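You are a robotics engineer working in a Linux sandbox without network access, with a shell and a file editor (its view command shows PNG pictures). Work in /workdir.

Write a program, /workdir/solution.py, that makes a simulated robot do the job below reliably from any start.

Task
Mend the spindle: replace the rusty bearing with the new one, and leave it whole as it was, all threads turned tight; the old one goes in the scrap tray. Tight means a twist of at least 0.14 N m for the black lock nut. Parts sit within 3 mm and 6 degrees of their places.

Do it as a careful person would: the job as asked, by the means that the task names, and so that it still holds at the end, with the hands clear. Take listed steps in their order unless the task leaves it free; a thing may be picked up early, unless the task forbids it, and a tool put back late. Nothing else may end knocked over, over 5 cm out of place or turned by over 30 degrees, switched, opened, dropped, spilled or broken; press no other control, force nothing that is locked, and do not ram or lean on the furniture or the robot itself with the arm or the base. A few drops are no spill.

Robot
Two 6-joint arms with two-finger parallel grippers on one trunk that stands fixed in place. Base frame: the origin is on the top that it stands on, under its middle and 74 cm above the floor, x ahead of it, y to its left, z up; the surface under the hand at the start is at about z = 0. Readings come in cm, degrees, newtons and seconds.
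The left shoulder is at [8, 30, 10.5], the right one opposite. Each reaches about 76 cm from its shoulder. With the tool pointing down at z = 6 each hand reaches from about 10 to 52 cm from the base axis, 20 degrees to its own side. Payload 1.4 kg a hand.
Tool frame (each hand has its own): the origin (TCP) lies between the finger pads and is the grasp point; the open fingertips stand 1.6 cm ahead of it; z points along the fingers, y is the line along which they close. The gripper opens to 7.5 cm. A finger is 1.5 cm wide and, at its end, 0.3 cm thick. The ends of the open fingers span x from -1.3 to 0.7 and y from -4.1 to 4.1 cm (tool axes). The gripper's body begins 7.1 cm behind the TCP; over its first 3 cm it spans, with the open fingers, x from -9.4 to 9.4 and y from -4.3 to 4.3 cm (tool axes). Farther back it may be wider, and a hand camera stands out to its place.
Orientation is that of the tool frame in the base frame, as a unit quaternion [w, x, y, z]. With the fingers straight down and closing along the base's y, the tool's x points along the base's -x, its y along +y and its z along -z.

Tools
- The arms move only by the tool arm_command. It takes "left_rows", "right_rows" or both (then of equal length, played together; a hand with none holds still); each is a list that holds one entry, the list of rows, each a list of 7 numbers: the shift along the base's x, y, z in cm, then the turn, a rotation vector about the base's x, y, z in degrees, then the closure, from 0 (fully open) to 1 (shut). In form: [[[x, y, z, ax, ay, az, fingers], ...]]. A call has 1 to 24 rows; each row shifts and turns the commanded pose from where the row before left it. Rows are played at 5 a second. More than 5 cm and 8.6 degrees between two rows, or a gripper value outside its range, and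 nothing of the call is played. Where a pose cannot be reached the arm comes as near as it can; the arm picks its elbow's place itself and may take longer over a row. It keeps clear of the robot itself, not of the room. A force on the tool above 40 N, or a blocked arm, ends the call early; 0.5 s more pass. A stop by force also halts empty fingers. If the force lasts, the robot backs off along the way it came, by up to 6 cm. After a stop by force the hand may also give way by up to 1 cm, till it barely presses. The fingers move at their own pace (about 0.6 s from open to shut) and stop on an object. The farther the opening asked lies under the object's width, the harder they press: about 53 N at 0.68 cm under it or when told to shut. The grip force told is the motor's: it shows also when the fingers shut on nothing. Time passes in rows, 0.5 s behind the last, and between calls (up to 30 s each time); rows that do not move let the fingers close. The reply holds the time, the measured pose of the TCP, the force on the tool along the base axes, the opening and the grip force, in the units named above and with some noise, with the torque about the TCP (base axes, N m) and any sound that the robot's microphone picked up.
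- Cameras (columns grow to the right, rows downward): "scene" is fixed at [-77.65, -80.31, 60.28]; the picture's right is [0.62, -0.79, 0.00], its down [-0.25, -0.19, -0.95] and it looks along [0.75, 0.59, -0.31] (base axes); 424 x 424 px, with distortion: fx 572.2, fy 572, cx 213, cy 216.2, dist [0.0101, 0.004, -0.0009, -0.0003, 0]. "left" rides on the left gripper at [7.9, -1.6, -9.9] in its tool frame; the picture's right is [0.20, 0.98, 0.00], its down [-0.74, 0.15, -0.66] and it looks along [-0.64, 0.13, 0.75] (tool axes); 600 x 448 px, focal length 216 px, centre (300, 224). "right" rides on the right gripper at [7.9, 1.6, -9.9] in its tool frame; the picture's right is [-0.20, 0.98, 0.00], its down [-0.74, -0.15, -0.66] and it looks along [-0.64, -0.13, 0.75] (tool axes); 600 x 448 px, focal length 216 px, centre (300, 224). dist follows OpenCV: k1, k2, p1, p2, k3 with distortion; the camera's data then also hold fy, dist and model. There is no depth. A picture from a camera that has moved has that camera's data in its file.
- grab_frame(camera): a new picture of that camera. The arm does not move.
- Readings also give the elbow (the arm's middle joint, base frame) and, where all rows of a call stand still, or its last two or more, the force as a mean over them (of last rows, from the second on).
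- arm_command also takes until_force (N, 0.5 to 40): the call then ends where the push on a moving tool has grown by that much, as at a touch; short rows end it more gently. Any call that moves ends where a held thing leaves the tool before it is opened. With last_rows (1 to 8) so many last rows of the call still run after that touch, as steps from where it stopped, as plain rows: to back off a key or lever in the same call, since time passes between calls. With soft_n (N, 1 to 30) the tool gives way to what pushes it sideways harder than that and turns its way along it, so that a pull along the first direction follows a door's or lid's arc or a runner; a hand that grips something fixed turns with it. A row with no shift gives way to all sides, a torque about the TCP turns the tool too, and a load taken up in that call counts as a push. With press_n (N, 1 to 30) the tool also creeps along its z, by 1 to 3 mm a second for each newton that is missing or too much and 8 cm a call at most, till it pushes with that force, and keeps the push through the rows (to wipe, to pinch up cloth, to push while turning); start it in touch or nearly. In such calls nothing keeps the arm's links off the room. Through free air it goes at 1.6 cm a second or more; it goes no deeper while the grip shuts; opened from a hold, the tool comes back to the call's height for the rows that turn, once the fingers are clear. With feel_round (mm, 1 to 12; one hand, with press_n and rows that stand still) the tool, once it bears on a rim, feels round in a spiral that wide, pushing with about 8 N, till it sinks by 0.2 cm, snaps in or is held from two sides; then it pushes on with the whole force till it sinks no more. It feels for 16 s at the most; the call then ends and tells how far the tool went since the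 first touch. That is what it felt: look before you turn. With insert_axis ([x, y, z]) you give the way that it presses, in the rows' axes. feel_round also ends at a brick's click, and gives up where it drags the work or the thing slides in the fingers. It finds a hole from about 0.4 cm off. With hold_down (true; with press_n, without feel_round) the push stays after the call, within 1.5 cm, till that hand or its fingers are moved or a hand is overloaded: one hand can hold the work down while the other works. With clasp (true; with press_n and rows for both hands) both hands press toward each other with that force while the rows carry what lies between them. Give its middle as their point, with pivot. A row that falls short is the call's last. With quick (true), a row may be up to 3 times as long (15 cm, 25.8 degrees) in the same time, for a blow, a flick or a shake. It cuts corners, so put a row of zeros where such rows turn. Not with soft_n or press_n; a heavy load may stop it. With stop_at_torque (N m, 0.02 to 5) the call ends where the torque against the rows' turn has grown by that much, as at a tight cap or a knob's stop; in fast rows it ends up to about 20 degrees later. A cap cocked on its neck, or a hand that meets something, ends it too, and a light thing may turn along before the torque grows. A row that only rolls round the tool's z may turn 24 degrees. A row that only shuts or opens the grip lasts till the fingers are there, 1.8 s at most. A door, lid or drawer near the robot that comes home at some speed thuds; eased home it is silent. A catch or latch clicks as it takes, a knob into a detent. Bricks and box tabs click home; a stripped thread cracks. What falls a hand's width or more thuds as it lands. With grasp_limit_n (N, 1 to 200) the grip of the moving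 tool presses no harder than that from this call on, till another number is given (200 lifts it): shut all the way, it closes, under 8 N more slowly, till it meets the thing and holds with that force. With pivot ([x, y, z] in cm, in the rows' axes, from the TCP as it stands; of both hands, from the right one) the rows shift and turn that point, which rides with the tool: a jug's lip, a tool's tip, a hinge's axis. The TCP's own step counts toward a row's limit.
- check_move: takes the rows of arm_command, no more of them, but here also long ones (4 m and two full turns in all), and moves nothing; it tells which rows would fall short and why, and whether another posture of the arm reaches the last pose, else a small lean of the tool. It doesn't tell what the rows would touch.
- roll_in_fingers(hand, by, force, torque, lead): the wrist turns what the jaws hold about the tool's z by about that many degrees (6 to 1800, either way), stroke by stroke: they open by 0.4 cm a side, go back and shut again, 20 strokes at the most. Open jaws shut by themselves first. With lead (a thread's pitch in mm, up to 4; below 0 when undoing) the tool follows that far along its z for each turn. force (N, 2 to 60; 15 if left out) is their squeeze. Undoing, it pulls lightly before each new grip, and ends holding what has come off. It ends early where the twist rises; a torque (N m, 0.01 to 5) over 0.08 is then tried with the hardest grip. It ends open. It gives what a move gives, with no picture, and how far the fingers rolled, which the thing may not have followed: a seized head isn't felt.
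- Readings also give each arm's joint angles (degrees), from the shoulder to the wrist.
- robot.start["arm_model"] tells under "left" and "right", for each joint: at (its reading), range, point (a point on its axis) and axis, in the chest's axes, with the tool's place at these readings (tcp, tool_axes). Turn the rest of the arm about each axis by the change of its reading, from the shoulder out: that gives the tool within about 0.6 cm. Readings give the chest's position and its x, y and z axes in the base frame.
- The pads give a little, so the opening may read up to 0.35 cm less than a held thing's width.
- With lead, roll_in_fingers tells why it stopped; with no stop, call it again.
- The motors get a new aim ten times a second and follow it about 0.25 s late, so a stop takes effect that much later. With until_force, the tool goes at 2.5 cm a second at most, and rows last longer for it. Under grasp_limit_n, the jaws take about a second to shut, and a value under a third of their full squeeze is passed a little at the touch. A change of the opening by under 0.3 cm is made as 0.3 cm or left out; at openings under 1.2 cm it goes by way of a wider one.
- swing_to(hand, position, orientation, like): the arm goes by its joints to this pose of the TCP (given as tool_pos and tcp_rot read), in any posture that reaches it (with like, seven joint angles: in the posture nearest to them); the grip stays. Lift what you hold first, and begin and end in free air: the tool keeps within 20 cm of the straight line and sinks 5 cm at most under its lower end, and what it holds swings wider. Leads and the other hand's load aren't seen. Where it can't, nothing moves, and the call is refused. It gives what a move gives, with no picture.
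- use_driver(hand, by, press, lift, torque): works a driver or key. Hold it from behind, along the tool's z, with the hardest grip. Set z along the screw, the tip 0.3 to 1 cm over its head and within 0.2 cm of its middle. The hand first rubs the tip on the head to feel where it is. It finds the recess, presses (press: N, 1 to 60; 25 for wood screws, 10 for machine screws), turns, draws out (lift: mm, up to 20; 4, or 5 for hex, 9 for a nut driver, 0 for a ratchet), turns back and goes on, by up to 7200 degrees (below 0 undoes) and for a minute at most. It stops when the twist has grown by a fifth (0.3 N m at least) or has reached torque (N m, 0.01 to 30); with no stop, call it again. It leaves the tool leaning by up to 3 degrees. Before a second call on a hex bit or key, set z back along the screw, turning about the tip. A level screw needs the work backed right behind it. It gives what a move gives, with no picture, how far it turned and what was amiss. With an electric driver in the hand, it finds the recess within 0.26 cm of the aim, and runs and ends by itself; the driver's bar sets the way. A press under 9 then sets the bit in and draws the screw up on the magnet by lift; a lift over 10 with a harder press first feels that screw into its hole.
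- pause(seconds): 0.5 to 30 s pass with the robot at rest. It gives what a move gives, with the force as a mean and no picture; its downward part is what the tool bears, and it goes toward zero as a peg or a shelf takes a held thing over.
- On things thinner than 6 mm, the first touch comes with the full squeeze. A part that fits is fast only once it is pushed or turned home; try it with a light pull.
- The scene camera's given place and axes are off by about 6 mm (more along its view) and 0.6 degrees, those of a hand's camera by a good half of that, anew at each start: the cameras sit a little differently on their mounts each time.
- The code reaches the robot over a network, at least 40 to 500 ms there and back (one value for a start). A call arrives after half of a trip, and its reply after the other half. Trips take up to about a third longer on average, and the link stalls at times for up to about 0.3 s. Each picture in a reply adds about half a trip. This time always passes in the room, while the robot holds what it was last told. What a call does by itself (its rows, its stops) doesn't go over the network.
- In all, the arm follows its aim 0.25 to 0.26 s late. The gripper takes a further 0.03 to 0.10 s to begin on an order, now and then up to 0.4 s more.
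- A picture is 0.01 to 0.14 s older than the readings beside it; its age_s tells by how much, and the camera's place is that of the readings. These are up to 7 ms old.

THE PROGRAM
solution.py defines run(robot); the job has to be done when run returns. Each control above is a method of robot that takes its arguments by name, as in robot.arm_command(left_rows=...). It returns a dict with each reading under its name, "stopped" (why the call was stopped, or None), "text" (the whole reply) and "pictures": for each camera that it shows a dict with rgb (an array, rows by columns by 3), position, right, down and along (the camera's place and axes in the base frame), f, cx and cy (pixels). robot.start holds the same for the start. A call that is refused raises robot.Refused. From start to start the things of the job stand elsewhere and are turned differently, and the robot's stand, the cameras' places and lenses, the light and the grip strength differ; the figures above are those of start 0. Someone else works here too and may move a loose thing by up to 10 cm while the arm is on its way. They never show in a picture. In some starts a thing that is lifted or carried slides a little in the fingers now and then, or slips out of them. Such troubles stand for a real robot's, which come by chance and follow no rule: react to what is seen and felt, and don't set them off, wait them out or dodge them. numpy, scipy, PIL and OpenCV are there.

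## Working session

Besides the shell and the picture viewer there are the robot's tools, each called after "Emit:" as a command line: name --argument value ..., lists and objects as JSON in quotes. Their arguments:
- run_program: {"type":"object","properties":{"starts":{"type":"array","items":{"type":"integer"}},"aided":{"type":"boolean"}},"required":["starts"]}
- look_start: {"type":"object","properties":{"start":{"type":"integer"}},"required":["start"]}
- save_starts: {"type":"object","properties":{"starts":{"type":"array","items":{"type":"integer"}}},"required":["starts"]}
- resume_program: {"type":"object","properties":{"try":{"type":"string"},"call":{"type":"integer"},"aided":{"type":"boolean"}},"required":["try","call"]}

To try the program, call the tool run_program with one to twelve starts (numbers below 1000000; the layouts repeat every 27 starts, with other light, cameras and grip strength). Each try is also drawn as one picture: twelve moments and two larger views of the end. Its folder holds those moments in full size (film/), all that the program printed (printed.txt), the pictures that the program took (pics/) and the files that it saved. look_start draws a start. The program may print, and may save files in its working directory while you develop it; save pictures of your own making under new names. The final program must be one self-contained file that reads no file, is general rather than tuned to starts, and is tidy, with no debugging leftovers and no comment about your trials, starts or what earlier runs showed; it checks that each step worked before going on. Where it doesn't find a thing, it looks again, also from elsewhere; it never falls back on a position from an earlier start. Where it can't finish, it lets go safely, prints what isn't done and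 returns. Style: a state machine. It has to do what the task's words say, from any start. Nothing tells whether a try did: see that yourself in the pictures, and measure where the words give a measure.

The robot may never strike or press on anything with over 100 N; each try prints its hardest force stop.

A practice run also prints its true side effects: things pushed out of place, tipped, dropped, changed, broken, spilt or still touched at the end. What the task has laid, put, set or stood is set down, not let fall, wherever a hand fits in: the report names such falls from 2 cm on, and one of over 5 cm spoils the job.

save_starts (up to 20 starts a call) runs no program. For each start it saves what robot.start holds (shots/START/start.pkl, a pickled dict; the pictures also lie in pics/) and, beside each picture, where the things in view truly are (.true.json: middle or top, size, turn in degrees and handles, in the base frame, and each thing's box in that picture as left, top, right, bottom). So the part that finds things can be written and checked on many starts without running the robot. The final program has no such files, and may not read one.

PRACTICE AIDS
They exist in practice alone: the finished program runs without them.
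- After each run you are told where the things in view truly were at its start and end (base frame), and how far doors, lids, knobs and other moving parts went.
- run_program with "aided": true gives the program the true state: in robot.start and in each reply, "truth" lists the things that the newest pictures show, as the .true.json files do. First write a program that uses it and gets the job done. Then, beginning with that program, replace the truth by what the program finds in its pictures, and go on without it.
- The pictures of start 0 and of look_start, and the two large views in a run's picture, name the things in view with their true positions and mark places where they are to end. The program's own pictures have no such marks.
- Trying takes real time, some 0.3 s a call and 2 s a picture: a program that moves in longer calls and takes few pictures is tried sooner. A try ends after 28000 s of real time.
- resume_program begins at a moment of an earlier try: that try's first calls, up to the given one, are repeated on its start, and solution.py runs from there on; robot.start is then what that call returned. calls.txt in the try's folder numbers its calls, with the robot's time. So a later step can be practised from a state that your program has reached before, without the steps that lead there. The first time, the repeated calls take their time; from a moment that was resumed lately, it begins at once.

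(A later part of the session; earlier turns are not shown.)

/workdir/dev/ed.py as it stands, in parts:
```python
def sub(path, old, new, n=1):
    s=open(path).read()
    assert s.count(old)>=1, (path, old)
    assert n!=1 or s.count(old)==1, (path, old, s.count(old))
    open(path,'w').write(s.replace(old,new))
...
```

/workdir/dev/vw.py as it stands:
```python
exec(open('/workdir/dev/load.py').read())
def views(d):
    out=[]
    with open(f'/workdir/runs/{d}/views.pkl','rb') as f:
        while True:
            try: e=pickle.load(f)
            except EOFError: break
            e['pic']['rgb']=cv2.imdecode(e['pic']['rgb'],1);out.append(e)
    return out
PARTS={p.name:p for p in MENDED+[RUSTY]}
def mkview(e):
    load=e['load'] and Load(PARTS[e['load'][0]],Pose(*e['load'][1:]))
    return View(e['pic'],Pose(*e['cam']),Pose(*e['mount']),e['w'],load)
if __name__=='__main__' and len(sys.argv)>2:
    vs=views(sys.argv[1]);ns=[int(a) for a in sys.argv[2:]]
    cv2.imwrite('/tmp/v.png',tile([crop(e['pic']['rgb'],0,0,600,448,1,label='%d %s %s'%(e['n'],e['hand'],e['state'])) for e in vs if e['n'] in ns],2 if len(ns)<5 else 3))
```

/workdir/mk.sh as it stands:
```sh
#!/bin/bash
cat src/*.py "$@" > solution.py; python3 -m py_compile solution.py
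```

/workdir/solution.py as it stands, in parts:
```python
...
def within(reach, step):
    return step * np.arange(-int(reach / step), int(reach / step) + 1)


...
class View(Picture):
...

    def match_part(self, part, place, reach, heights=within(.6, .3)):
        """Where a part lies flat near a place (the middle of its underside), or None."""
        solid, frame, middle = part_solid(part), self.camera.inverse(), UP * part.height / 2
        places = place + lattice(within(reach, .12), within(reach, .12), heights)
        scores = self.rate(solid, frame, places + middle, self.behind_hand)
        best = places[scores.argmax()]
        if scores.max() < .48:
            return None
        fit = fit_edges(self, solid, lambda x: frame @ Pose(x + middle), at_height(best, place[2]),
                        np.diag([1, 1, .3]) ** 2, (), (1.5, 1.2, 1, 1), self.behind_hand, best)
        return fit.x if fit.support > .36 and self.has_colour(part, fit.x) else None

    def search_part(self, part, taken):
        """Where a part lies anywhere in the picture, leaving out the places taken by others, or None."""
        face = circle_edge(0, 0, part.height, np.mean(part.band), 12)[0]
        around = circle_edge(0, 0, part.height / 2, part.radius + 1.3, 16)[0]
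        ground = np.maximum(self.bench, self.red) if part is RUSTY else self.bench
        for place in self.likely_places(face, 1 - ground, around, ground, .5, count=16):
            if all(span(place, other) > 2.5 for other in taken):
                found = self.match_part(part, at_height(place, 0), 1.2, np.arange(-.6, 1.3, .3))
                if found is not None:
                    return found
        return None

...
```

```bash
cd /workdir; sed -n 1,330p src/f_job.py
```

```text
# --------------------------------------------------------------------------------------- job

class Job:
    """The state machine. Each state is a method that checks its own result and returns the next state."""

    PITCH = 25           # the tool's lean that keeps the gripper's body off the shaft
    SWEEP = 110          # half of one stroke on the nut
    TWIST = .33          # N m that the nut is tightened with, beyond the wrist's friction
    PATIENCE = 6         # how often one step may fail

    def __init__(self, robot):
        self.calibration = Calibration()
        self.left, self.right = (Arm(robot, hand, self.calibration) for hand in ("left", "right"))
        self.arm, self.bench = self.left, Bench(self.calibration)
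        self.stack, self.rise = [RUSTY] + MENDED[1:], 0.      # rise: of the top part, above its seat
        self.spindle_seen, self.calibrated, self.missing = False, set(), [NEW]
        self.lookouts = cycle(product((65, 40, 85, 55), (self.left, self.right)))
        self.nut_engaged, self.scrapped, self.tight = True, False, False
        self.troubles, self.failures = (Trouble, robot.Refused), Counter()

    def run(self):
        state = self.retract
        while state:
            try:
                state = state()
            except self.troubles as trouble:
                print("%s: %s" % (state.__name__, trouble))
                step = self.step(state)
                self.failures[step] += 1
                hopeless = self.failures[step] >= self.PATIENCE or sum(self.failures.values()) > 6 * self.PATIENCE
                state = self.give_up if hopeless else self.recover

    def step(self, state):
        """What tells one use of a state from the others."""
        return state.__name__, len(self.stack), self.scrapped

    # what the states share

    @property
    def spindle(self):
        return self.calibration.spindle().p

    def on_shaft(self, level):
        return self.spindle + UP * level

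    def nearest_arms(self, place):
        return sorted((self.left, self.right), key=lambda arm: arm.reach(place))

    def next_part(self):
        """The part to be taken from the bench next, if any."""
        if RUSTY in self.stack or NUT in self.stack:
            return None
        return MENDED[len(self.stack)] if self.scrapped else RUSTY

    def overview(self, arm, bearing):
        return arm.facing(arm.point(17, bearing, 21), 18)

    def rest(self, arm):
        arm.travel(self.overview(arm, 0))

    def use(self, arm):
        """Makes this the working arm, after the other has drawn back."""
        if arm is not self.arm:
            self.rest(self.arm)
            self.arm = arm
        return arm

    def sight_spindle(self):
        """Takes a picture and calibrates the working arm by the spindle in it."""
        for _ in range(2):
            view = self.arm.look()
            if self.arm.locate_spindle(view, spindle_solid(self.stack, self.rise)):
                return view
        raise Trouble("the spindle does not look as expected")

    def height_on_shaft(self, view, part, lowest):
        """Where a part is seen on the shaft (the middle of its underside), or None."""
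        frame, shaft = view.camera.inverse(), Solid([(*self.spindle[:2], .85, 0, SHAFT_TOP)])
        hidden = lambda points: view.behind_fingers(points) | shaft.blocks(view.camera.apply(points), view.camera.p)
        best, found = .52 if part is SLEEVE else .3, None        # the bare shaft looks much like the sleeve
        for level in np.arange(lowest - .2, SHAFT_TOP + .2, .5):
            aside = within(.7 if level > SHAFT_TOP - .5 else .08, .08)
            places = self.on_shaft(level) + lattice(aside, aside, np.arange(0, .5, .05))
            scores = view.rate(part_solid(part), frame, places + UP * part.height / 2, hidden)
            scores -= .1 * span(places, self.spindle)
            if scores.max() > best:
                best, found = scores.max(), places[scores.argmax()]
        return found

    def check_grip(self):
        arm = self.arm
        if not arm.spans(arm.load.part):
            raise Trouble("the %s has left the fingers" % arm.load.part.name)

    def plan(self, arm, options, width, spared=None):
        """The first of some (pose, ...) options that keeps clear of things and that the arm can reach."""
        rooms = [self.bench.clearance(option[0], width, spared) for option in options]
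        spare = .7 + .3 * self.failures[self.step(self.pick)]
        for least, most in ((1.2, np.inf), (.4, 1.2)):
            for option, room in zip(options, rooms):
                if least <= room <= most and arm.can_reach(option[0], spare):
                    return option
        return None

    def swivels(self, arm):
        return [arm.side * swivel for swivel in (0, 20, 35, 50, -30, 70, -60, 95, -90)]

    def hover(self, place, swivel):
        """Brings the held part to a place in the air and takes a picture from there."""
        self.arm.travel(self.arm.placing(place, swivel))
        self.check_grip()
        view = self.arm.look()
        self.arm.locate_load(view)
        return view

    def lay_down(self, place, swivel, width):
        """Lowers the held part till it bears at a place, lets go, and notes where it then lies."""
        arm, part = self.arm, self.arm.load.part
        arm.slide(arm.placing(place + 1.5 * UP, swivel), until_force=15)
        arm.settle(arm.placing(place + 1.2 * UP, swivel), .3, .5, 2)
        for depth in (.5, .5, 1., 1.5):
            self.check_grip()
            arm.slide(arm.placing(place - depth * UP, swivel), pace=.4, until_force=9)
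            height = arm.load_place[2] - place[2]
            if .25 - depth < height < .6:
                break
        if height > 1.2:
            raise Trouble("something is in the way of the " + part.name)
        laid = arm.load_place
        arm.release(width)
        self.missing.append(part)
        arm.slide(arm.pose.shifted(4.5 * UP))
        view = arm.look()
        found = view.match_part(part, laid, 1.5)
        if found is None:
            raise Trouble("the %s is not where it was laid" % part.name)
        self.record(part, found, view)

    # states

    def retract(self):
        """Draws both hands back from where they start, narrow and outward, so that they hook nothing."""
        for arm in (self.right, self.left):
            arm.set_opening(1.5)
            aside = arm.pose.shifted([-2, 2.5 * arm.side, 1])
            if not arm.slide(aside, self.overview(arm, 10 * arm.side)):
                raise Trouble("the %s arm was stopped on its way" % arm.hand)
            arm.set_opening(arm.OPEN)
        return self.decide

    def decide(self):
        """Chooses the next step from where the parts are."""
        load, top = self.arm.load, self.stack[-1] if self.stack else None
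        if not self.spindle_seen:
            return self.find_spindle
        if len(self.calibrated) < 2:
            return self.calibrate
        if load and load.part is RUSTY:
            return self.scrap
        if load and load.pitch > 70:
            return self.tip_over
        if load:
            return self.put_on if load.part is self.next_part() and abs(load.pitch - self.PITCH) < 5 else self.park
        if not self.bench.tray:
            return self.find_tray
        if self.missing:
            return self.find_part
        if RUSTY in self.stack:
            return self.unscrew if self.nut_engaged else self.take_off
        if top and self.rise > (THREAD_LENGTH + .25 if top is NUT else .25):
            return self.take_off
        if top is not NUT:
            return self.pick
        if self.rise < THREAD_LENGTH / 2 and not self.nut_engaged:
            return self.take_sideways
        return self.finish if self.tight else self.screw

    def find_spindle(self):
        """Looks for the spindle with either hand, from other bearings each time, and once more facing it."""
        for _ in range(6):
            bearing, arm = next(self.lookouts)
            if self.spot_spindle(arm, -arm.side * bearing) and self.spot_spindle(arm, arm.bearing(self.spindle)):
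                self.spindle_seen = True
                return self.decide
        raise Trouble("the spindle was not found")

    def spot_spindle(self, arm, bearing):
        """Begins the calibration afresh with what looks most like the spindle from above a bearing."""
        def support(place):
            self.calibration.restart(place)
            return arm.locate_spindle(view, spindle_solid(self.stack))

        self.use(arm).travel(self.overview(arm, bearing))
        view = arm.look()
        places = [place + [0, 0, quarter] for place in view.spindle_places() for quarter in (0, 90)]
        return places and support(max(places, key=support)) and support(self.calibration.x[:3])

    def calibrate(self):
        """Looks at the spindle from several poses with one arm, and over that arm's side of the bench."""
        arm = self.use(self.arm if self.arm.hand not in self.calibrated else
                       self.left if self.arm is self.right else self.right)
        arm.travel(self.overview(arm, arm.bearing(self.spindle)))
        arm.locate_spindle(arm.look(), spindle_solid(self.stack))
        matched = 0
        for back, aside, z, pitch, swivel in ((4, 0, 21.5, 20, 0), (0, 2, 20.5, 25, -30), (2, -2, 20, 18, 35)):
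            point = arm.point(arm.reach(self.spindle) - back, arm.bearing(self.spindle) + 2 * aside, z)
            arm.slide(arm.facing(point, pitch, swivel))
            matched += arm.locate_spindle(arm.look(), spindle_solid(self.stack)) > 0
        if matched < 2 or not arm.mount_known:
            self.spindle_seen, self.calibrated = False, set()
            raise Trouble("the %s arm could not be calibrated" % arm.hand)
        self.calibrated.add(arm.hand)
        self.survey()
        return self.decide

    def survey(self):
        """Looks over the working arm's side of the bench."""
        for bearing in (-55, -5, 45):
            self.arm.travel(self.overview(self.arm, self.arm.side * bearing))
            self.take_stock(self.arm.look())

    def take_stock(self, view):
        """Notes the bare bench, the tray and the missing parts in a view from above."""
        self.bench.note(view)
        self.bench.tray = self.bench.tray or view.find_tray()
        for part in list(self.missing):
            place = view.search_part(part, self.bench.places.values())
            if place is not None:
                self.record(part, place, view)

    def record(self, part, place, view):
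        """Notes where a part was seen to lie. The rusty bearing is done with once it lies in the tray."""
        self.missing.remove(part)
        if part is RUSTY and view.is_in_tray(place):
            self.scrapped = True
        else:
            self.bench.places[part] = place

    def search(self, arms, found):
        """Looks over the bench, first from above, then toward the arms' feet, then far out, till found()."""
        def poses(arm):
            bearings = sorted(arm.side * np.arange(-90, 91, 45), key=lambda b: abs(b - arm.bearing(arm.pose.p)))
            yield [arm.facing(arm.point(17, b, 16), 4) for b in bearings]
            yield [arm.facing(arm.point(20, arm.side * b, 15), 0, arm.side * swivel)
                   for b, swivel in ((-10, -100), (-40, -100), (-25, 0), (-50, 100), (0, 100))]
            yield [arm.facing(arm.point(21, b, 27), 35) for b in bearings]

        for stage, arm in product(range(3), arms):
            for pose in list(poses(self.use(arm)))[stage]:
                if self.bench.clearance(pose, arm.OPEN) > 2:
                    arm.travel(pose)
                    self.take_stock(arm.look())
                    if found():
                        return True
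        return False

    def find_tray(self):
        if not self.search([self.right, self.left], lambda: self.bench.tray):
            raise Trouble("the scrap tray was not found")
        return self.decide

    def find_part(self):
        """Looks for a missing part on the shaft and all over the bench."""
        arm, part = self.arm, self.missing[0]
        arm.opening = arm.OPEN
        if arm.pose.p[2] < 10:
            arm.travel(Pose(at_height(arm.pose.p, 10), arm.pose.R))
        view = arm.look()
        self.take_stock(view)
        if part in self.missing and not any(other.seat >= part.seat for other in self.stack):
            arm.travel(arm.gripping(self.on_shaft(SHAFT_TOP + 2.2), 0, self.PITCH))
            view = self.sight_spindle()
            floor = self.stack[-1].seat + self.stack[-1].height if self.stack else RUSTY.seat
            place = self.height_on_shaft(view, part, floor)
            if place is not None and view.has_colour(part, place):
                self.missing.remove(part)
                self.stack.append(part)
                self.rise = place[2] - part.seat
                return self.decide
            self.take_stock(view)
        arms = sorted((self.left, self.right), key=lambda other: other is not arm)
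        if part in self.missing and not self.search(arms, lambda: part not in self.missing):
            raise Trouble("the %s was not found" % part.name)
        return self.decide

    def reach_round_nut(self):
        """Brings the nearer hand upright round the nut."""
        arm = self.use(self.nearest_arms(self.spindle)[0])
        arm.opening = 2 * NUT.radius + 2
        arm.travel(arm.facing(self.on_shaft(arm.HIGH), 12))
        self.sight_spindle()
        arm.settle(arm.facing(self.on_shaft(arm.HIGH - .6), 8), .25, .5, 2)
        if not arm.slide(arm.facing(self.nut_grip(), 0), pace=1, until_force=15):
            raise Trouble("the fingers met something on their way round the nut")
        self.measure_nut()
        return arm

    def nut_grip(self):
        return self.on_shaft(NUT.seat + self.rise * .85 + 1.2)

    def measure_nut(self):
        place = self.height_on_shaft(self.sight_spindle(), NUT, NUT.seat)
        if place is None:
            raise Trouble("the nut was not seen")
        self.rise = np.clip(place[2] - NUT.seat, 0, THREAD_LENGTH)

    def stroke(self, way, squeeze, step=13., press=0., **options):
        """One stroke on the nut, undoing (1) or doing up (-1). Returns its angle and whether it ran to its end."""
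        arm = self.arm
        arm.twist(self.nut_grip(), -way * self.SWEEP)
        arm.settle(arm.facing(self.nut_grip(), 0, -way * self.SWEEP), .2, .3, 2)
        start, arm.opening = arm.swivel(), 2 * NUT.radius - squeeze
        ended = arm.twist(self.nut_grip(), way * self.SWEEP, way * .09 - press, step, **options)
        angle, gripped = abs(arm.swivel() - start), arm.spans(NUT)
        arm.opening = 2 * NUT.radius + 1.5
        if not gripped:
            raise Trouble("the fingers missed the nut")
        self.rise = np.clip(self.rise + way * angle / 360 * THREAD_PITCH, 0, THREAD_LENGTH)
        return angle, ended

    def leave_nut(self):
        arm = self.arm
        arm.opening = 2 * NUT.radius + 2
        arm.twist(self.nut_grip(), 0)
        arm.slide(arm.facing(self.on_shaft(arm.HIGH + .5), 14))

    def unscrew(self):
        """Turns the nut off its thread; it stays lying on the shaft."""
```

```bash
cd /workdir; sed -n 331,660p src/f_job.py
```

```text
        self.reach_round_nut()
        needed = max(360, (THREAD_LENGTH - self.rise) / THREAD_PITCH * 360 + 150)
        for count in range(18):
            needed -= self.stroke(1, 1. if self.rise < .15 else .5)[0]
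            if count % 3 == 2 or needed < 0:
                self.measure_nut()
            if needed < 0 and self.rise > THREAD_LENGTH - .17:
                self.leave_nut()
                self.nut_engaged = False
                return self.decide
        raise Trouble("the nut does not come off")

    def take_off(self):
        """Lifts the top part off the shaft."""
        part = self.stack[-1]
        arm = self.use(self.nearest_arms(self.bench.tray.p)[0] if part is RUSTY else self.parking_arm())
        grasp = lambda place: arm.gripping(place, part.gap, self.PITCH)
        overhang = self.stack[-2].radius - part.radius if len(self.stack) > 1 else 0
        arm.opening = 2 * part.radius + (min(1.5, 2 * overhang - .5) if overhang > .6 else 1.5)
        arm.travel(grasp(self.on_shaft(max(SHAFT_TOP, part.seat + self.rise + part.height) + 1)))
        place = self.height_on_shaft(self.sight_spindle(), part, min(part.seat, part.seat + self.rise))
        if place is None:
            self.missing.append(self.stack.pop())
            self.rise = 0.
            raise Trouble("the %s is not on the shaft" % part.name)
        balanced = place[2] > SHAFT_TOP - .2
        self.rise = place[2] - part.seat if abs(place[2] - part.seat - self.rise) > .3 else self.rise
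        offset = at_height((place - self.spindle) * balanced, part.seat + self.rise)
        arm.slide(grasp(self.spindle + offset + (part.height + .5) * UP), pace=1.5, until_force=15)
        self.sight_spindle()
        arm.settle(grasp(self.spindle + offset + (part.height + .1) * UP), .2, .4, 2)
        goal = grasp(self.spindle + offset)
        arm.slide(goal, pace=.5, until_force=12)
        arm.settle(goal, .15, .12)
        if np.linalg.norm(goal.p - arm.pose.p) > .45:
            raise Trouble("the fingers did not get round the " + part.name)
        arm.grip(part, self.spindle + offset)
        self.stack.pop()
        self.rise = 0.
        self.draw_off()
        if not arm.locate_load(arm.look()):
            raise Trouble("the %s was not seen in the fingers" % part.name)
        if self.load_on_shaft():
            raise Trouble("the %s did not come clear of the shaft" % part.name)
        return self.decide

    def load_on_shaft(self):
        place = self.arm.load_place
        return span(place, self.spindle) < 1.5 and place[2] < SHAFT_TOP + .3

    def draw_off(self):
        """Lifts the held part off the shaft, easing off where it sticks. Failing that, lowers it and lets go."""
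        arm, part = self.arm, self.arm.load.part
        for _ in range(3):
            arm.slide(arm.placing(self.on_shaft(SHAFT_TOP + 1.1)), pace=1, until_force=16)
            self.check_grip()
            if arm.load_place[2] > SHAFT_TOP + .5:
                return
            arm.play([arm.q])
        arm.slide(arm.placing(self.on_shaft(part.seat)), pace=.5, until_force=10)
        arm.release(2 * part.radius + 1.4)
        self.missing.append(part)
        self.nut_engaged = part is NUT and RUSTY in self.stack
        raise Trouble("the %s sticks on the shaft" % part.name)

    def parking_arm(self):
        """The arm on the side away from the tray."""
        return self.nearest_arms(self.bench.tray.p)[1]

    def park(self):
        """Lays the held part on a bare spot of the bench."""
        arm, part = self.arm, self.arm.load.part
        width = 2 * part.radius + 1.4
        for _ in range(4):
            options = [(arm.placing(spot, swivel), spot, swivel)
                       for spot in self.bench.spots(arm, arm.load.pitch) for swivel in self.swivels(arm)[:3]]
            option = self.plan(arm, options, width)
            if option is None:
                self.survey()
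                raise Trouble("there is no room for the " + part.name)
            _, spot, swivel = option
            view = self.hover(spot + 8 * UP, swivel)
            self.bench.note(view)
            if self.bench.is_bare(view, spot):
                self.lay_down(spot, swivel, width)
                return self.decide
        raise Trouble("no bare spot was found for the " + part.name)

    def scrap(self):
        """Lays the rusty bearing in the tray, looking for the tray again on the way down."""
        arm, width = self.arm, 2 * RUSTY.radius + .9
        if not self.bench.tray and not self.search([arm], lambda: self.bench.tray):
            raise Trouble("the scrap tray was not found")
        tray = self.bench.tray
        floor = sorted(lattice([-1, 0, 1], [-2.2, 0, 2.2], [TRAY_FLOOR]), key=np.linalg.norm)
        options = [(arm.placing(tray.apply(spot), swivel), spot, swivel)
                   for spot in floor for swivel in self.swivels(arm)]
        option = self.plan(arm, options, width)
        if option is None:
            raise Trouble("the scrap tray cannot be reached")
        _, spot, swivel = option
        self.bench.tray = self.hover(tray.apply(spot) + 9 * UP, swivel).find_tray() or tray
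        if span(self.bench.tray.p, tray.p) > 2:
            raise Trouble("the scrap tray is not where it was")
        place = at_height(tray.apply(spot) + self.bench.tray.p - tray.p, TRAY_FLOOR)
        if not self.hover(place + 4.5 * UP, swivel).is_in_tray(place):
            self.bench.tray = None
            raise Trouble("the scrap tray is not under the hand")
        self.lay_down(place, swivel, width)
        return self.decide

    def plan_grasp(self, part):
        """An arm, a lean and a swivel for taking a part from the bench, at the working lean if it can be."""
        place, width = self.bench.places[part], 2 * part.radius + 1.8
        arms = self.nearest_arms(self.bench.tray.p if part is RUSTY else place)
        for arm in (arm for arm in arms if arm.reach(place) < 48):
            self.use(arm)
            if arm.reach(place) < 23:
                arm.travel(self.overview(arm, arm.bearing(place)))
            options = [(arm.gripping(place, part.gap, pitch, swivel), pitch, swivel)
                       for pitch in (self.PITCH, 12, 0, -12, -24) for swivel in self.swivels(arm)]
            option = self.plan(arm, options, width, part)
            if option:
                return arm, option[1], option[2]
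        del self.bench.places[part]
        self.missing.append(part)
        raise Trouble("the %s cannot be reached" % part.name)

    def pick(self):
        """Takes the next part from the bench, looking for it again on the way down."""
        part = self.next_part()
        arm, pitch, swivel = self.plan_grasp(part)
        grasp = lambda height: arm.gripping(self.bench.places[part] + height * UP, part.gap, pitch, swivel)
        arm.opening = 2 * part.radius + 1.8
        for height, reach in ((7.5, 2.4), (3., 1.)):
            arm.travel(grasp(height))
            expected = self.bench.places.pop(part)
            found = arm.look().match_part(part, expected, reach)
            if found is None:
                self.missing.append(part)
                raise Trouble("the %s is not where it was" % part.name)
            self.bench.places[part] = found
        arm.settle(grasp(part.height + .4), .2, .4, 3)
        arm.slide(grasp(0), pace=.5, until_force=12)
        arm.settle(grasp(0), .18, .12)
        if np.linalg.norm(grasp(0).p - arm.pose.p) > .5:
            raise Trouble("the fingers did not get round the " + part.name)
        arm.grip(part, self.bench.places[part])
        del self.bench.places[part]
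        arm.slide(arm.pose.shifted(3 * UP))
        self.check_grip()
        if not arm.locate_load(arm.look()):
            raise Trouble("the %s was not seen in the fingers" % part.name)
        return self.decide

    def aim(self, level):
        """Looks at the shaft and the held part, and brings the part over the shaft at a level."""
        arm = self.arm
        self.check_grip()
        if not arm.locate_load(self.sight_spindle()):
            raise Trouble("the %s was not seen in the fingers" % arm.load.part.name)
        arm.settle(arm.placing(self.on_shaft(level)), .07, .15, 5)

    def feel_for_shaft(self, radius):
        """Bears down lightly and circles, so that the held part drops over what it rests on."""
        arm = self.arm
        below = self.on_shaft(arm.load_place[2] - .45)
        spiral = [below + turn(UP * 45 * k) @ [radius * min(1, (k + 2) / 14), 0, 0] for k in range(21)]
        arm.play(arm.leading(arm.route([arm.placing(point) for point in spiral + [below]])))

    def lower_onto(self, seat):
        """Lowers the held part along the shaft in steps too short to press hard, feeling round where it catches."""
        arm, catches = self.arm, 0
        low_enough = min(seat + .35, SHAFT_TOP - .28)
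        while arm.load_place[2] > low_enough and catches < (3 if arm.load_place[2] > SHAFT_TOP - .25 else 6):
            goal = max(arm.load_place[2] - 1.2, seat - .45)
            arm.slide(arm.placing(self.on_shaft(goal)), pace=.5)
            self.check_grip()
            if arm.load_place[2] > max(goal + .6, low_enough):
                self.feel_for_shaft(.25 + .08 * (catches % 3))
                catches += 1
        if arm.load_place[2] > min(seat + 1.2, SHAFT_TOP - .25):
            raise Trouble("the %s does not go down the shaft" % arm.load.part.name)

    def put_on(self):
        """Slips the held part over the shaft and lets it go on its seat."""
        arm, part = self.arm, self.arm.load.part
        seat = part.seat + (THREAD_LENGTH if part is NUT else 0)
        arm.travel(arm.placing(self.on_shaft(SHAFT_TOP + 1.2)))
        self.aim(SHAFT_TOP + .65)
        self.aim(SHAFT_TOP + .3)
        if abs(arm.load.pitch - self.PITCH) > 5:
            return self.decide
        self.lower_onto(seat)
        arm.release(2 * part.radius + 1.4)
        self.missing.append(part)
        arm.slide(arm.gripping(self.on_shaft(max(SHAFT_TOP, seat + part.height) + 1.2), 0, self.PITCH))
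        view = arm.look()
        arm.locate_spindle(view, spindle_solid(self.stack + [part], seat - part.seat))
        place = self.height_on_shaft(view, part, part.seat)
        if place is None:
            raise Trouble("the %s is not on the shaft" % part.name)
        self.missing.remove(part)
        self.stack.append(part)
        self.rise = place[2] - part.seat
        if not -THREAD_LENGTH / 2 < place[2] - seat < .25:
            raise Trouble("the %s is not on its seat" % part.name)
        self.rise = seat - part.seat
        return self.decide

    def take_sideways(self):
        """A nut that has slid past its thread is upside down. Takes it off again with the fingers level."""
        arm, place = self.use(self.nearest_arms(self.spindle)[1]), self.on_shaft(NUT.seat + self.rise)
        arm.opening = 2 * NUT.radius + 2
        arm.travel(arm.gripping(self.on_shaft(SHAFT_TOP + 1.5), 0, self.PITCH))
        self.sight_spindle()
        goal = arm.gripping(place, .15, 90) @ Pose([0, 0, .8])
        arm.slide(goal.shifted(3 * UP))
        arm.settle(goal.shifted(1.8 * UP), .2, .3)
        arm.slide(goal, pace=.5, until_force=12)
        arm.settle(goal, .2, .15)
        arm.grip(NUT, place)
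        self.stack.pop()
        self.rise = 0.
        for level in np.arange(place[2] + .7, SHAFT_TOP + 1.9, .7):
            arm.slide(arm.placing(self.on_shaft(level)), pace=.5)
            self.check_grip()
        if self.load_on_shaft():
            raise Trouble("the %s did not come clear of the shaft" % NUT.name)
        return self.decide

    def tip_over(self):
        """Sets the nut on its rim, turned so far that it settles on its other face."""
        arm, width, pitch = self.arm, 2 * NUT.radius + 2, -35
        arm.slide(arm.facing(at_height(arm.pose.p, arm.HIGH + 1), self.PITCH))
        options = [(arm.facing(spot + 2.2 * UP, pitch, swivel),)
                   for spot in self.bench.spots(arm, pitch) for swivel in self.swivels(arm)[::-1]]
        option = self.plan(arm, options, width)
        if option is None:
            self.survey()
            raise Trouble("there is no room for the " + NUT.name)
        arm.travel(option[0].shifted(2.5 * UP))
        arm.slide(option[0].shifted(-UP), pace=.4, until_force=8)
        self.check_grip()
        arm.release(width)
        self.missing.append(NUT)
        arm.slide(arm.pose.shifted(6 * UP))
        return self.decide

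    def screw(self):
        """Runs the nut down its thread."""
        self.nut_engaged = True
        self.reach_round_nut()
        for count in range(20):
            starting, near = self.rise > THREAD_LENGTH - .2, self.rise < .15
            _, ended = self.stroke(-1, .5, 8 if near else 13, .3 * starting, stop_at_torque=.15)
            if not ended or near or count % 3 == 2:
                self.arm.release(self.arm.opening)
                self.measure_nut()
            if not ended and self.rise < .22:
                return self.tighten
        raise Trouble("the nut does not run down")

    def tighten(self):
        """Turns the nut on in small steps till it resists with the twist wanted."""
        arm = self.arm
        arm.twist(self.nut_grip(), 85)
        arm.twist(self.nut_grip(), 70, step=4)
        friction = abs(arm.torque)
        arm.settle(arm.facing(self.nut_grip(), 0, 70), .12, .2)
        arm.set_opening(2 * NUT.radius - 1.1)
        if not arm.spans(NUT):
            raise Trouble("the fingers missed the nut")
        goal, twist = arm.swivel(), 0
        while twist < self.TWIST and goal > -40:
            goal -= 3 if twist < .15 else 1.5
            arm.play([arm.joints_toward(arm.facing(self.nut_grip(), 0, goal), arm.q)])
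            twist = arm.torque - friction
        arm.release(2 * NUT.radius + 2)
        self.measure_nut()
        self.leave_nut()
        if twist < self.TWIST or self.rise > .25:
            raise Trouble("the nut is not tight")
        self.rise, self.tight = 0., True
        return self.decide

    def recover(self):
        """Finds out whether the hand still holds its part, and lifts it clear."""
        arm = self.arm
        if arm.load and not arm.spans(arm.load.part):
            self.missing.append(arm.load.part)
            arm.load = None
        if not arm.load:
            arm.set_opening(max(arm.width + .8, arm.opening))
        elif self.load_on_shaft():
            self.draw_off()
        at_spindle = span(arm.pose.p, self.spindle) < 5
        arm.slide(arm.pose.shifted(UP * max(0, arm.HIGH - arm.pose.p[2] if at_spindle else 5 - arm.pose.p[2])),
                  pace=1, until_force=25)
        return self.decide

    def finish(self):
        self.rest(self.arm)
        print("The spindle is mended and the rusty bearing is in the scrap tray.")

    def give_up(self):
        """Sets down what is held, draws the hand back and says what is left to do."""
        arm = self.arm
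        with suppress(*self.troubles):
            if arm.load:
                self.park()
        with suppress(*self.troubles):
            if arm.load:
                arm.slide(arm.pose.shifted(-UP * (arm.load_place[2] + .5)), pace=.5, until_force=12)
                arm.release(2 * arm.load.part.radius + 1.4)
        with suppress(*self.troubles):
            self.rest(arm)
        undone = [] if self.scrapped else ["the rusty bearing is not in the scrap tray"]
        undone += ["the %s is not on the spindle" % part.name for part in MENDED if part not in self.stack]
        print("Not done: " + "; ".join(undone + ["the lock nut has not been tightened"] * (not self.tight)) + ".")


def run(robot):
    Job(robot).run()
```

```bash
cd /workdir; cat dev/ed.py; cat dev/h.py; cat dev/v.sh; cat dev/t_fall.py
```

```text
def sub(path, old, new, n=1):
    s=open(path).read()
    assert s.count(old)>=1, (path, old)
    assert n!=1 or s.count(old)==1, (path, old, s.count(old))
    open(path,'w').write(s.replace(old,new))
def between(path,a,b,new):
    s=open(path).read();i=s.index(a);j=s.index(b,i+1)
    open(path,'w').write(s[:i]+new+s[j:])
A='src/d_arm.py';J='src/f_job.py';V='src/c_vision.py';B='src/e_bench.py';S='src/b_shapes.py';H='dev/h.py';Gm='src/a_geometry.py'

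import pickle,builtins,time,zlib,traceback
np.set_printoptions(precision=2,suppress=True,linewidth=240)
_OUT=open('log.txt','w');LOG=[];G={}
def log(*a): builtins.print(*a,file=_OUT,flush=True)
def print(*a): log('!!!',*a);builtins.print(*a)
TN={'lock nut':'nut','thrust collar':'collar','toothed pulley':'pulley','flinger ring':'flinger','red bearing':'red bearing','spacer sleeve':'sleeve','rusty bearing':'rusty','new bearing':'new bearing'}
PARTS={p.name:p for p in MENDED+[RUSTY]}
class Counted:
    def __init__(s,r,n=0): s._r=r;s.n=n;s.start=r.start;s.Refused=r.Refused;s.last=r.start;s.truth={};s.pics=0
    def __getattr__(s,k):
        if k.startswith('_'): raise AttributeError(k)
        def call(**g):
            s.n+=1;r=getattr(s._r,k)(**g)
            if k=='grab_frame':
                s.pics+=1;s.frame=r
                for t in r.get('truth') or []:
                    if 'centre' in t: s.truth[t['name']]=t
                if s.pics==1: log('frame keys',list(r))
            elif k!='check_move':
                s.last=r
                x=[l for l in r['text'].split('\n') if any(w in l for w in('reach','sound','heard','hears'))]
                if r['stopped'] or x: log('      STOP',s.n,r['stopped'],x)
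            return r
        return call
def checkpoint(robot,job):
    class P(pickle.Pickler):
        def persistent_id(s,o):
            if isinstance(o,Counted): return 'robot'
            if isinstance(o,Part): return 'P:'+o.name
            if isinstance(o,type) and globals().get(o.__name__) is o and o.__module__ not in('scipy.spatial._qhull','scipy.spatial.transform._rotation','collections'): return o.__name__
    cells=job.bench.cells;job.bench.cells=None;tr=job.troubles;job.troubles=None;job.__dict__.pop('retract',0);lo=job.lookouts;job.lookouts=None
    with open('ck_%d.pkl'%robot.n,'wb') as f: P(f).dump(job)
    job.bench.cells=cells;job.troubles=tr;job.lookouts=lo
def restore(robot,path):
    class U(pickle.Unpickler):
        def persistent_load(s,k): return robot if k=='robot' else PARTS[k[2:]] if k.startswith('P:') else globals()[k]
    robot.n=int(path.split('ck_')[1][:-4]);job=U(open(path,'rb')).load();job.bench.cells=Bench(None).cells;job.troubles=(Trouble,robot.Refused)
    return job
def wrap(cls,name,after=None,before=None):
    f=getattr(cls,name)
    def g(s,*a,**k):
        if before: before(s,*a,**k)
        r=f(s,*a,**k)
        if after: after(s,r,*a,**k)
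        return r
    g.__name__=name;setattr(cls,name,g)
def where(a):
    S=a.calibration.spindle().p;r=a.robot.last;h=a.hand
    p=a.load_place if a.load else a.pose.p;near=span(p,S)<5
    return '%s%s %s lag %s F %s w %.2f/%.0f'%('load' if a.load else 'tcp','-S' if near else '',p-S*near,a.pose_at(a.command).p-a.pose.p,np.array(r[h+'_wrist_force']),a.width,r[h+'_finger_force'])
def true(robot,part):
    for t in robot.frame.get('truth') or []:
        if TN[part.name] in t['name'] and 'centre' in t: return 'true %s tilt %s'%(np.array(t['centre'])-UP*part.height/2,t['tilt'])
    return ''
wrap(View,'is_in_tray',lambda v,r,p:log('   in_tray',r,p,v.evidence(circle_edge(*p[:2],1.1,3.45,40)[0],v.red).sum(),np.abs(v.evidence(circle_edge(*p[:2],1.1,3.45,40)[0],v.red)).sum()))
def state_in(j):
    r=j.arm.robot;log('==',sys._getframe(1).f_locals['name'],'call',r.n,'t',r.last['t'],j.arm.hand,[p.name.split()[0] for p in j.stack],'rise %.2f'%j.rise,'load',j.arm.load and j.arm.load.part.name,'cpu %.0f'%time.process_time())
import sys
for n in 'retract find_spindle calibrate find_tray find_part unscrew take_off park scrap pick put_on take_sideways tip_over screw tighten recover finish give_up'.split():
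    def mk(n): return lambda j:log('==',n,'call',j.arm.robot.n,'t',j.arm.robot.last['t'],j.arm.hand,[p.name.split()[0] for p in j.stack],'rise %.2f'%j.rise,'load',j.arm.load and j.arm.load.part.name,'cpu %.0f'%time.process_time()) or G.update(state=n)
    wrap(Job,n,before=mk(n))
wrap(Job,'decide',before=lambda j:checkpoint(j.arm.robot,j))
def looked(a,v):
    r=a.robot;d=dict(r.frame['pictures'][a.hand]);d['rgb']=cv2.imencode('.png',np.ascontiguousarray(d['rgb']))[1]
    j=G['job'];LOG.append(dict(n=r.n,state=G.get('state'),hand=a.hand,pic=d,truth=r.frame.get('truth'),view=v,w=a.width,q=a.q.copy(),stack=[p.name for p in j.stack],rise=j.rise))
    flush(1)
def flush(keep):
    while len(LOG)>keep:
        e=LOG.pop(0);v=e.pop('view');e.update(cam=(v.camera.p,v.camera.R),mount=(v.mount.p,v.mount.R),load=v.load and (v.load.part.name,v.load.pose.p,v.load.pose.R),x=getattr(v,'x',None) if getattr(v,'x',None) is not None else G['job'].calibration.x.copy())
        with open('views.pkl','ab') as f: pickle.dump(e,f)
wrap(Arm,'look',looked)
_fit=fit_edges
def fit_edges(*a,**k): G['fit']=_fit(*a,**k);return G['fit']
wrap(View,'fit_spindle',lambda v,r,*a:G.update(fit=r))
_rate=View.rate
def rate(s,*a,**k): r=_rate(s,*a,**k);G['rate']=max(G.get('rate',0),r.max());return r
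View.rate=rate
def sc(): return 'rate %.2f'%G.pop('rate',0)
def ft(): return 'sup %.2f/%d'%(G['fit'].support,G['fit'].count)
def spindled(a,r,v,s): v.x=a.calibration.x.copy();log('   spindle',a.robot.n,r>0,ft(),G['fit'].x,'S',a.calibration.x[:3])
wrap(Arm,'locate_spindle',spindled)
wrap(Arm,'locate_load',lambda a,r,v:log('   held',a.robot.n,r,sc(),ft(),G['fit'].x,'p',a.load.pose.p,'pitch %.1f'%a.load.pitch,where(a),true(a.robot,a.load.part)))
wrap(View,'match_part',lambda v,r,p,pl,reach,*a:(r is not None or not a) and log('   match',G['job'].arm.robot.n,p.name,r,'from',pl,sc(),ft(),true(G['job'].arm.robot,p)),lambda *a:G.pop('rate',0))
wrap(View,'find_tray',lambda v,r:r and log('   tray',r.p,'%.0f'%bearing_of(r.R[:,0]),ft(),G['job'].arm.robot.truth.get('scrap tray',{}).get('centre')))
wrap(Job,'height_on_shaft',lambda j,r,v,p,l:log('   shaft',j.arm.robot.n,p.name,None if r is None else r-j.spindle,sc(),true(j.arm.robot,p)))
wrap(Job,'plan',lambda j,r,a,o,*x:log('   plan',r and r[1:],'call',a.robot.n))
wrap(Job,'stroke',lambda j,r,*a,**k:log('   stroke','%.0f'%r[0],r[1],'rise %.2f'%j.rise,where(j.arm),'Tz',j.arm.robot.last[j.arm.hand+'_ft_torque'][2]))
wrap(Job,'feel_for_shaft',lambda j,r,x:log('   feel %.2f'%x,where(j.arm)))
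wrap(Arm,'slide',lambda a,r,*s,**k:('until_force' in k or not r or k.get('pace')==.5) and log('   slide',a.robot.n,r,k.get('until_force'),'miss',a.pose.p-s[-1].p,where(a)))
wrap(Arm,'settle',lambda a,r,g,*x:log('   settle',a.robot.n,a.robot.n-G['n0'],'miss',a.pose.p-g.p),lambda a,*x:G.update(n0=a.robot.n))
wrap(Arm,'grip',lambda a,r,p,pl:log('   grip',p.name,'dw %.2f'%(a.width-2*p.radius),a.load.pose.p,'pitch %.1f'%a.load.pitch))
wrap(Arm,'spans',lambda a,r,p:r or log('   spans',p.name,a.width))
wrap(Arm,'release',before=lambda a,w:log('   release',where(a),'lag6 %.1f'%(a.command[5]-a.q[5]),'Tz',a.robot.last[a.hand+'_ft_torque'][2]))
wrap(Arm,'calibrate_mount',lambda a,r,p:log('   mount',a.hand,a.mount_known))
RESUME=None
def run(robot):
    robot=Counted(robot)
    try:
        G['job']=job=restore(robot,RESUME) if RESUME else Job(robot)
        if RESUME: job.retract=job.decide
        job.run()
    except Exception: log(traceback.format_exc());raise
    finally:
        flush(0);log('END call',robot.n,'t',robot.last['t'],'pics',robot.pics,'cpu %.0f'%time.process_time())
#!/bin/bash
# compact log view
sed -e 's/\[.rusty.*\] rise/rise/; s/\[.new.*\] rise/rise/; s/stopped in row \([0-9]*\) ([a-z]* hand): the force on the tool changed by as much as was asked.*/F/; s/; the commanded pose[a-z ,]*//; s/  */ /g; s/np.float64//g; s/\[ /[/g; s/ \]/]/g' "$1" | grep -v "STOP [0-9]* F$"
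import sys,time
argv=sys.argv;sys.argv=argv[:1]
exec(open('/workdir/dev/vw.py').read())
TN={'lock nut':'nut','thrust collar':'collar','toothed pulley':'pulley','flinger ring':'flinger','red bearing':'red bearing','spacer sleeve':'sleeve','rusty bearing':'rusty','new bearing':'new bearing'}
def colour(self, part, pose):
        points = self.camera.inverse().apply(pose.apply(circle_edge(0,0, part.height/2, np.mean(part.band), 36)[0]))
        pixels = self.project(points[~self.behind_hand(points)])
        if self.inside(pixels).sum() < 6:
            return False
        seen = np.median(self.sample(self.balanced.astype(np.float32), pixels[self.inside(pixels)][None])[0], 0)
        ratios = {name: np.log((seen.clip(0) + 15) / np.add(colour, 15)) for name, colour in COLOURS.items()}
        misses = {name: np.hypot(np.linalg.norm(r - r.mean()), .3 * r.mean()) for name, r in ratios.items()}
        return misses[part.colour] - min(misses.values())
def match_askew(self, part, place, tilt, taken):
    solid, frame, best, pose = part_solid(part), self.camera.inverse(), .4, None
    for bearing in range(0, 360, 15 if tilt else 360):
        R = turn(UP * bearing) @ turn([0, tilt, 0])
        middle = at_height(place, R[2, 2] * part.height / 2 + (-R[2, 0] * part.radius if tilt else 1.2))
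        if R[:, 2] @ unit(self.camera.p - middle) > .3:
            middles = middle + lattice(within(2, .2), within(2, .2), [0])
            scores = self.rate(solid, frame @ Pose(R=R), middles @ R, self.behind_hand)
            for other in taken: scores[span(middles,other)<1.2]=0
            if scores.max() > best:
                best, pose = scores.max(), Pose(middles[scores.argmax()], R)
    if pose is None: return None
    moved = lambda x: pose.plus(np.r_[x[:3], pose.R[:, :2] @ x[3:]])
    fit = fit_edges(self, solid, lambda x: frame @ moved(x), np.zeros(5), np.diag([.3, .3, .3, 8, 8]) ** 2, (), (2, 1.5, 1.2, 1, 1), self.behind_hand)
    pose2=moved(fit.x)
    r=self.rate(solid, frame @ pose2, np.zeros((1,3)), self.behind_hand)[0]
    isl=self.evidence(pose2.p+circle_edge(0,0,0,part.radius+1.3,32)[0],self.bench).mean()
    ins=self.evidence(pose2.apply(circle_edge(0,0,part.height/2,np.mean(part.band),32)[0]),1-self.bench).mean()
    return r,fit.support,isl,ins,colour(self,part,pose2),span(pose2.p,self.camera.p),pose2
def cands(self,part):
    face = circle_edge(0, 0, part.height, np.mean(part.band), 12)[0]
    around = circle_edge(0, 0, part.height / 2, part.radius + 1.3, 16)[0]
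    return self.likely_places(face, 1 - self.bench, around, self.bench, .5, count=16)
def job(a):
    run,name,ns=a;part=PARTS[name];out=[]
    for e in views('036_start'+run):
        if ns[0]<=e['n']<=ns[1] and e['state']=='find_part':
            v=mkview(e);T=[t for t in e['truth'] or [] if TN[name] in t['name'] and 'centre' in t]
            off=np.r_[e['x'][:2]-[14,min((-10,-5,5),key=lambda y:abs(y-e['x'][1]))],0]
            taken=[np.array(t['centre'])+off for t in e['truth'] or [] if any(k in t['name'] for k in TN.values()) and TN[name] not in t['name'] and 'centre' in t and t['centre'][2]<4]
            for c in cands(v,part):
                if span(c,v.camera.p)>32 or v.evidence(at_height(c,1.5)+circle_edge(0,0,0,part.radius+1.6,32)[0],v.bench).mean()<0.05: continue
                for tilt in (0,15,30,50,90):
                    r=match_askew(v,part,c,tilt,taken)
                    if r:
                        true=bool(T) and span(r[-1].p,np.array(T[0]['centre'])+off)<1.8
                        out.append((run,name,e['n'],true,T and T[0]['tilt'],round(np.degrees(np.arccos(abs(r[-1].R[2,2])))),*[round(float(x),2) for x in r[:-1]],np.round(r[-1].p,1),round(min([span(r[-1].p,o) for o in taken]+[99]),1)))
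    return out
if __name__=='__main__':
    from multiprocessing import Pool
    cv2.setNumThreads(1)
    L=(('15','lock nut',(100,109)),('15','toothed pulley',(162,167)),('15','spacer sleeve',(213,220)),('9','flinger ring',(143,148)),('9','thrust collar',(103,112)),('22','thrust collar',(175,186)),('22','flinger ring',(221,226)),('25','flinger ring',(155,160)),('25','red bearing',(174,230)),('12','toothed pulley',(165,220)),('6','spacer sleeve',(195,203)),('20','spacer sleeve',(432,439)),('20','new bearing',(288,296)),('22','lock nut',(92,130)),('2','new bearing',(300,350)))
    with Pool(2) as p: R=sum(p.map(job,L,1),[])
    pickle.dump(R,open('/tmp/fall.pkl','wb'))
```

```bash
cd /workdir; python3 - <<'E'
exec(open('dev/ed.py').read())
sub(V,'''    def match_part(self, part, place, reach, heights=within(.6, .3)):''','''    def match_part(self, part, place, reach, heights=within(.6, .3), least=.48):''')
sub(V,'''        if scores.max() < .48:''','''        if scores.max() < least:''')
sub(V,'''1.2, np.arange(-.6, 1.3, .3))''','''1.2, np.arange(-.6, 1.3, .3), .56)''')
E
./mk.sh; wc solution.py; python3 -m pyflakes solution.py 2>&1 | head; awk 'length>120' solution.py | head; rm -rf src_037; cp -r src src_037
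```

```text
 1656  9580 81615 solution.py
python3.13: No module named pyflakes
```

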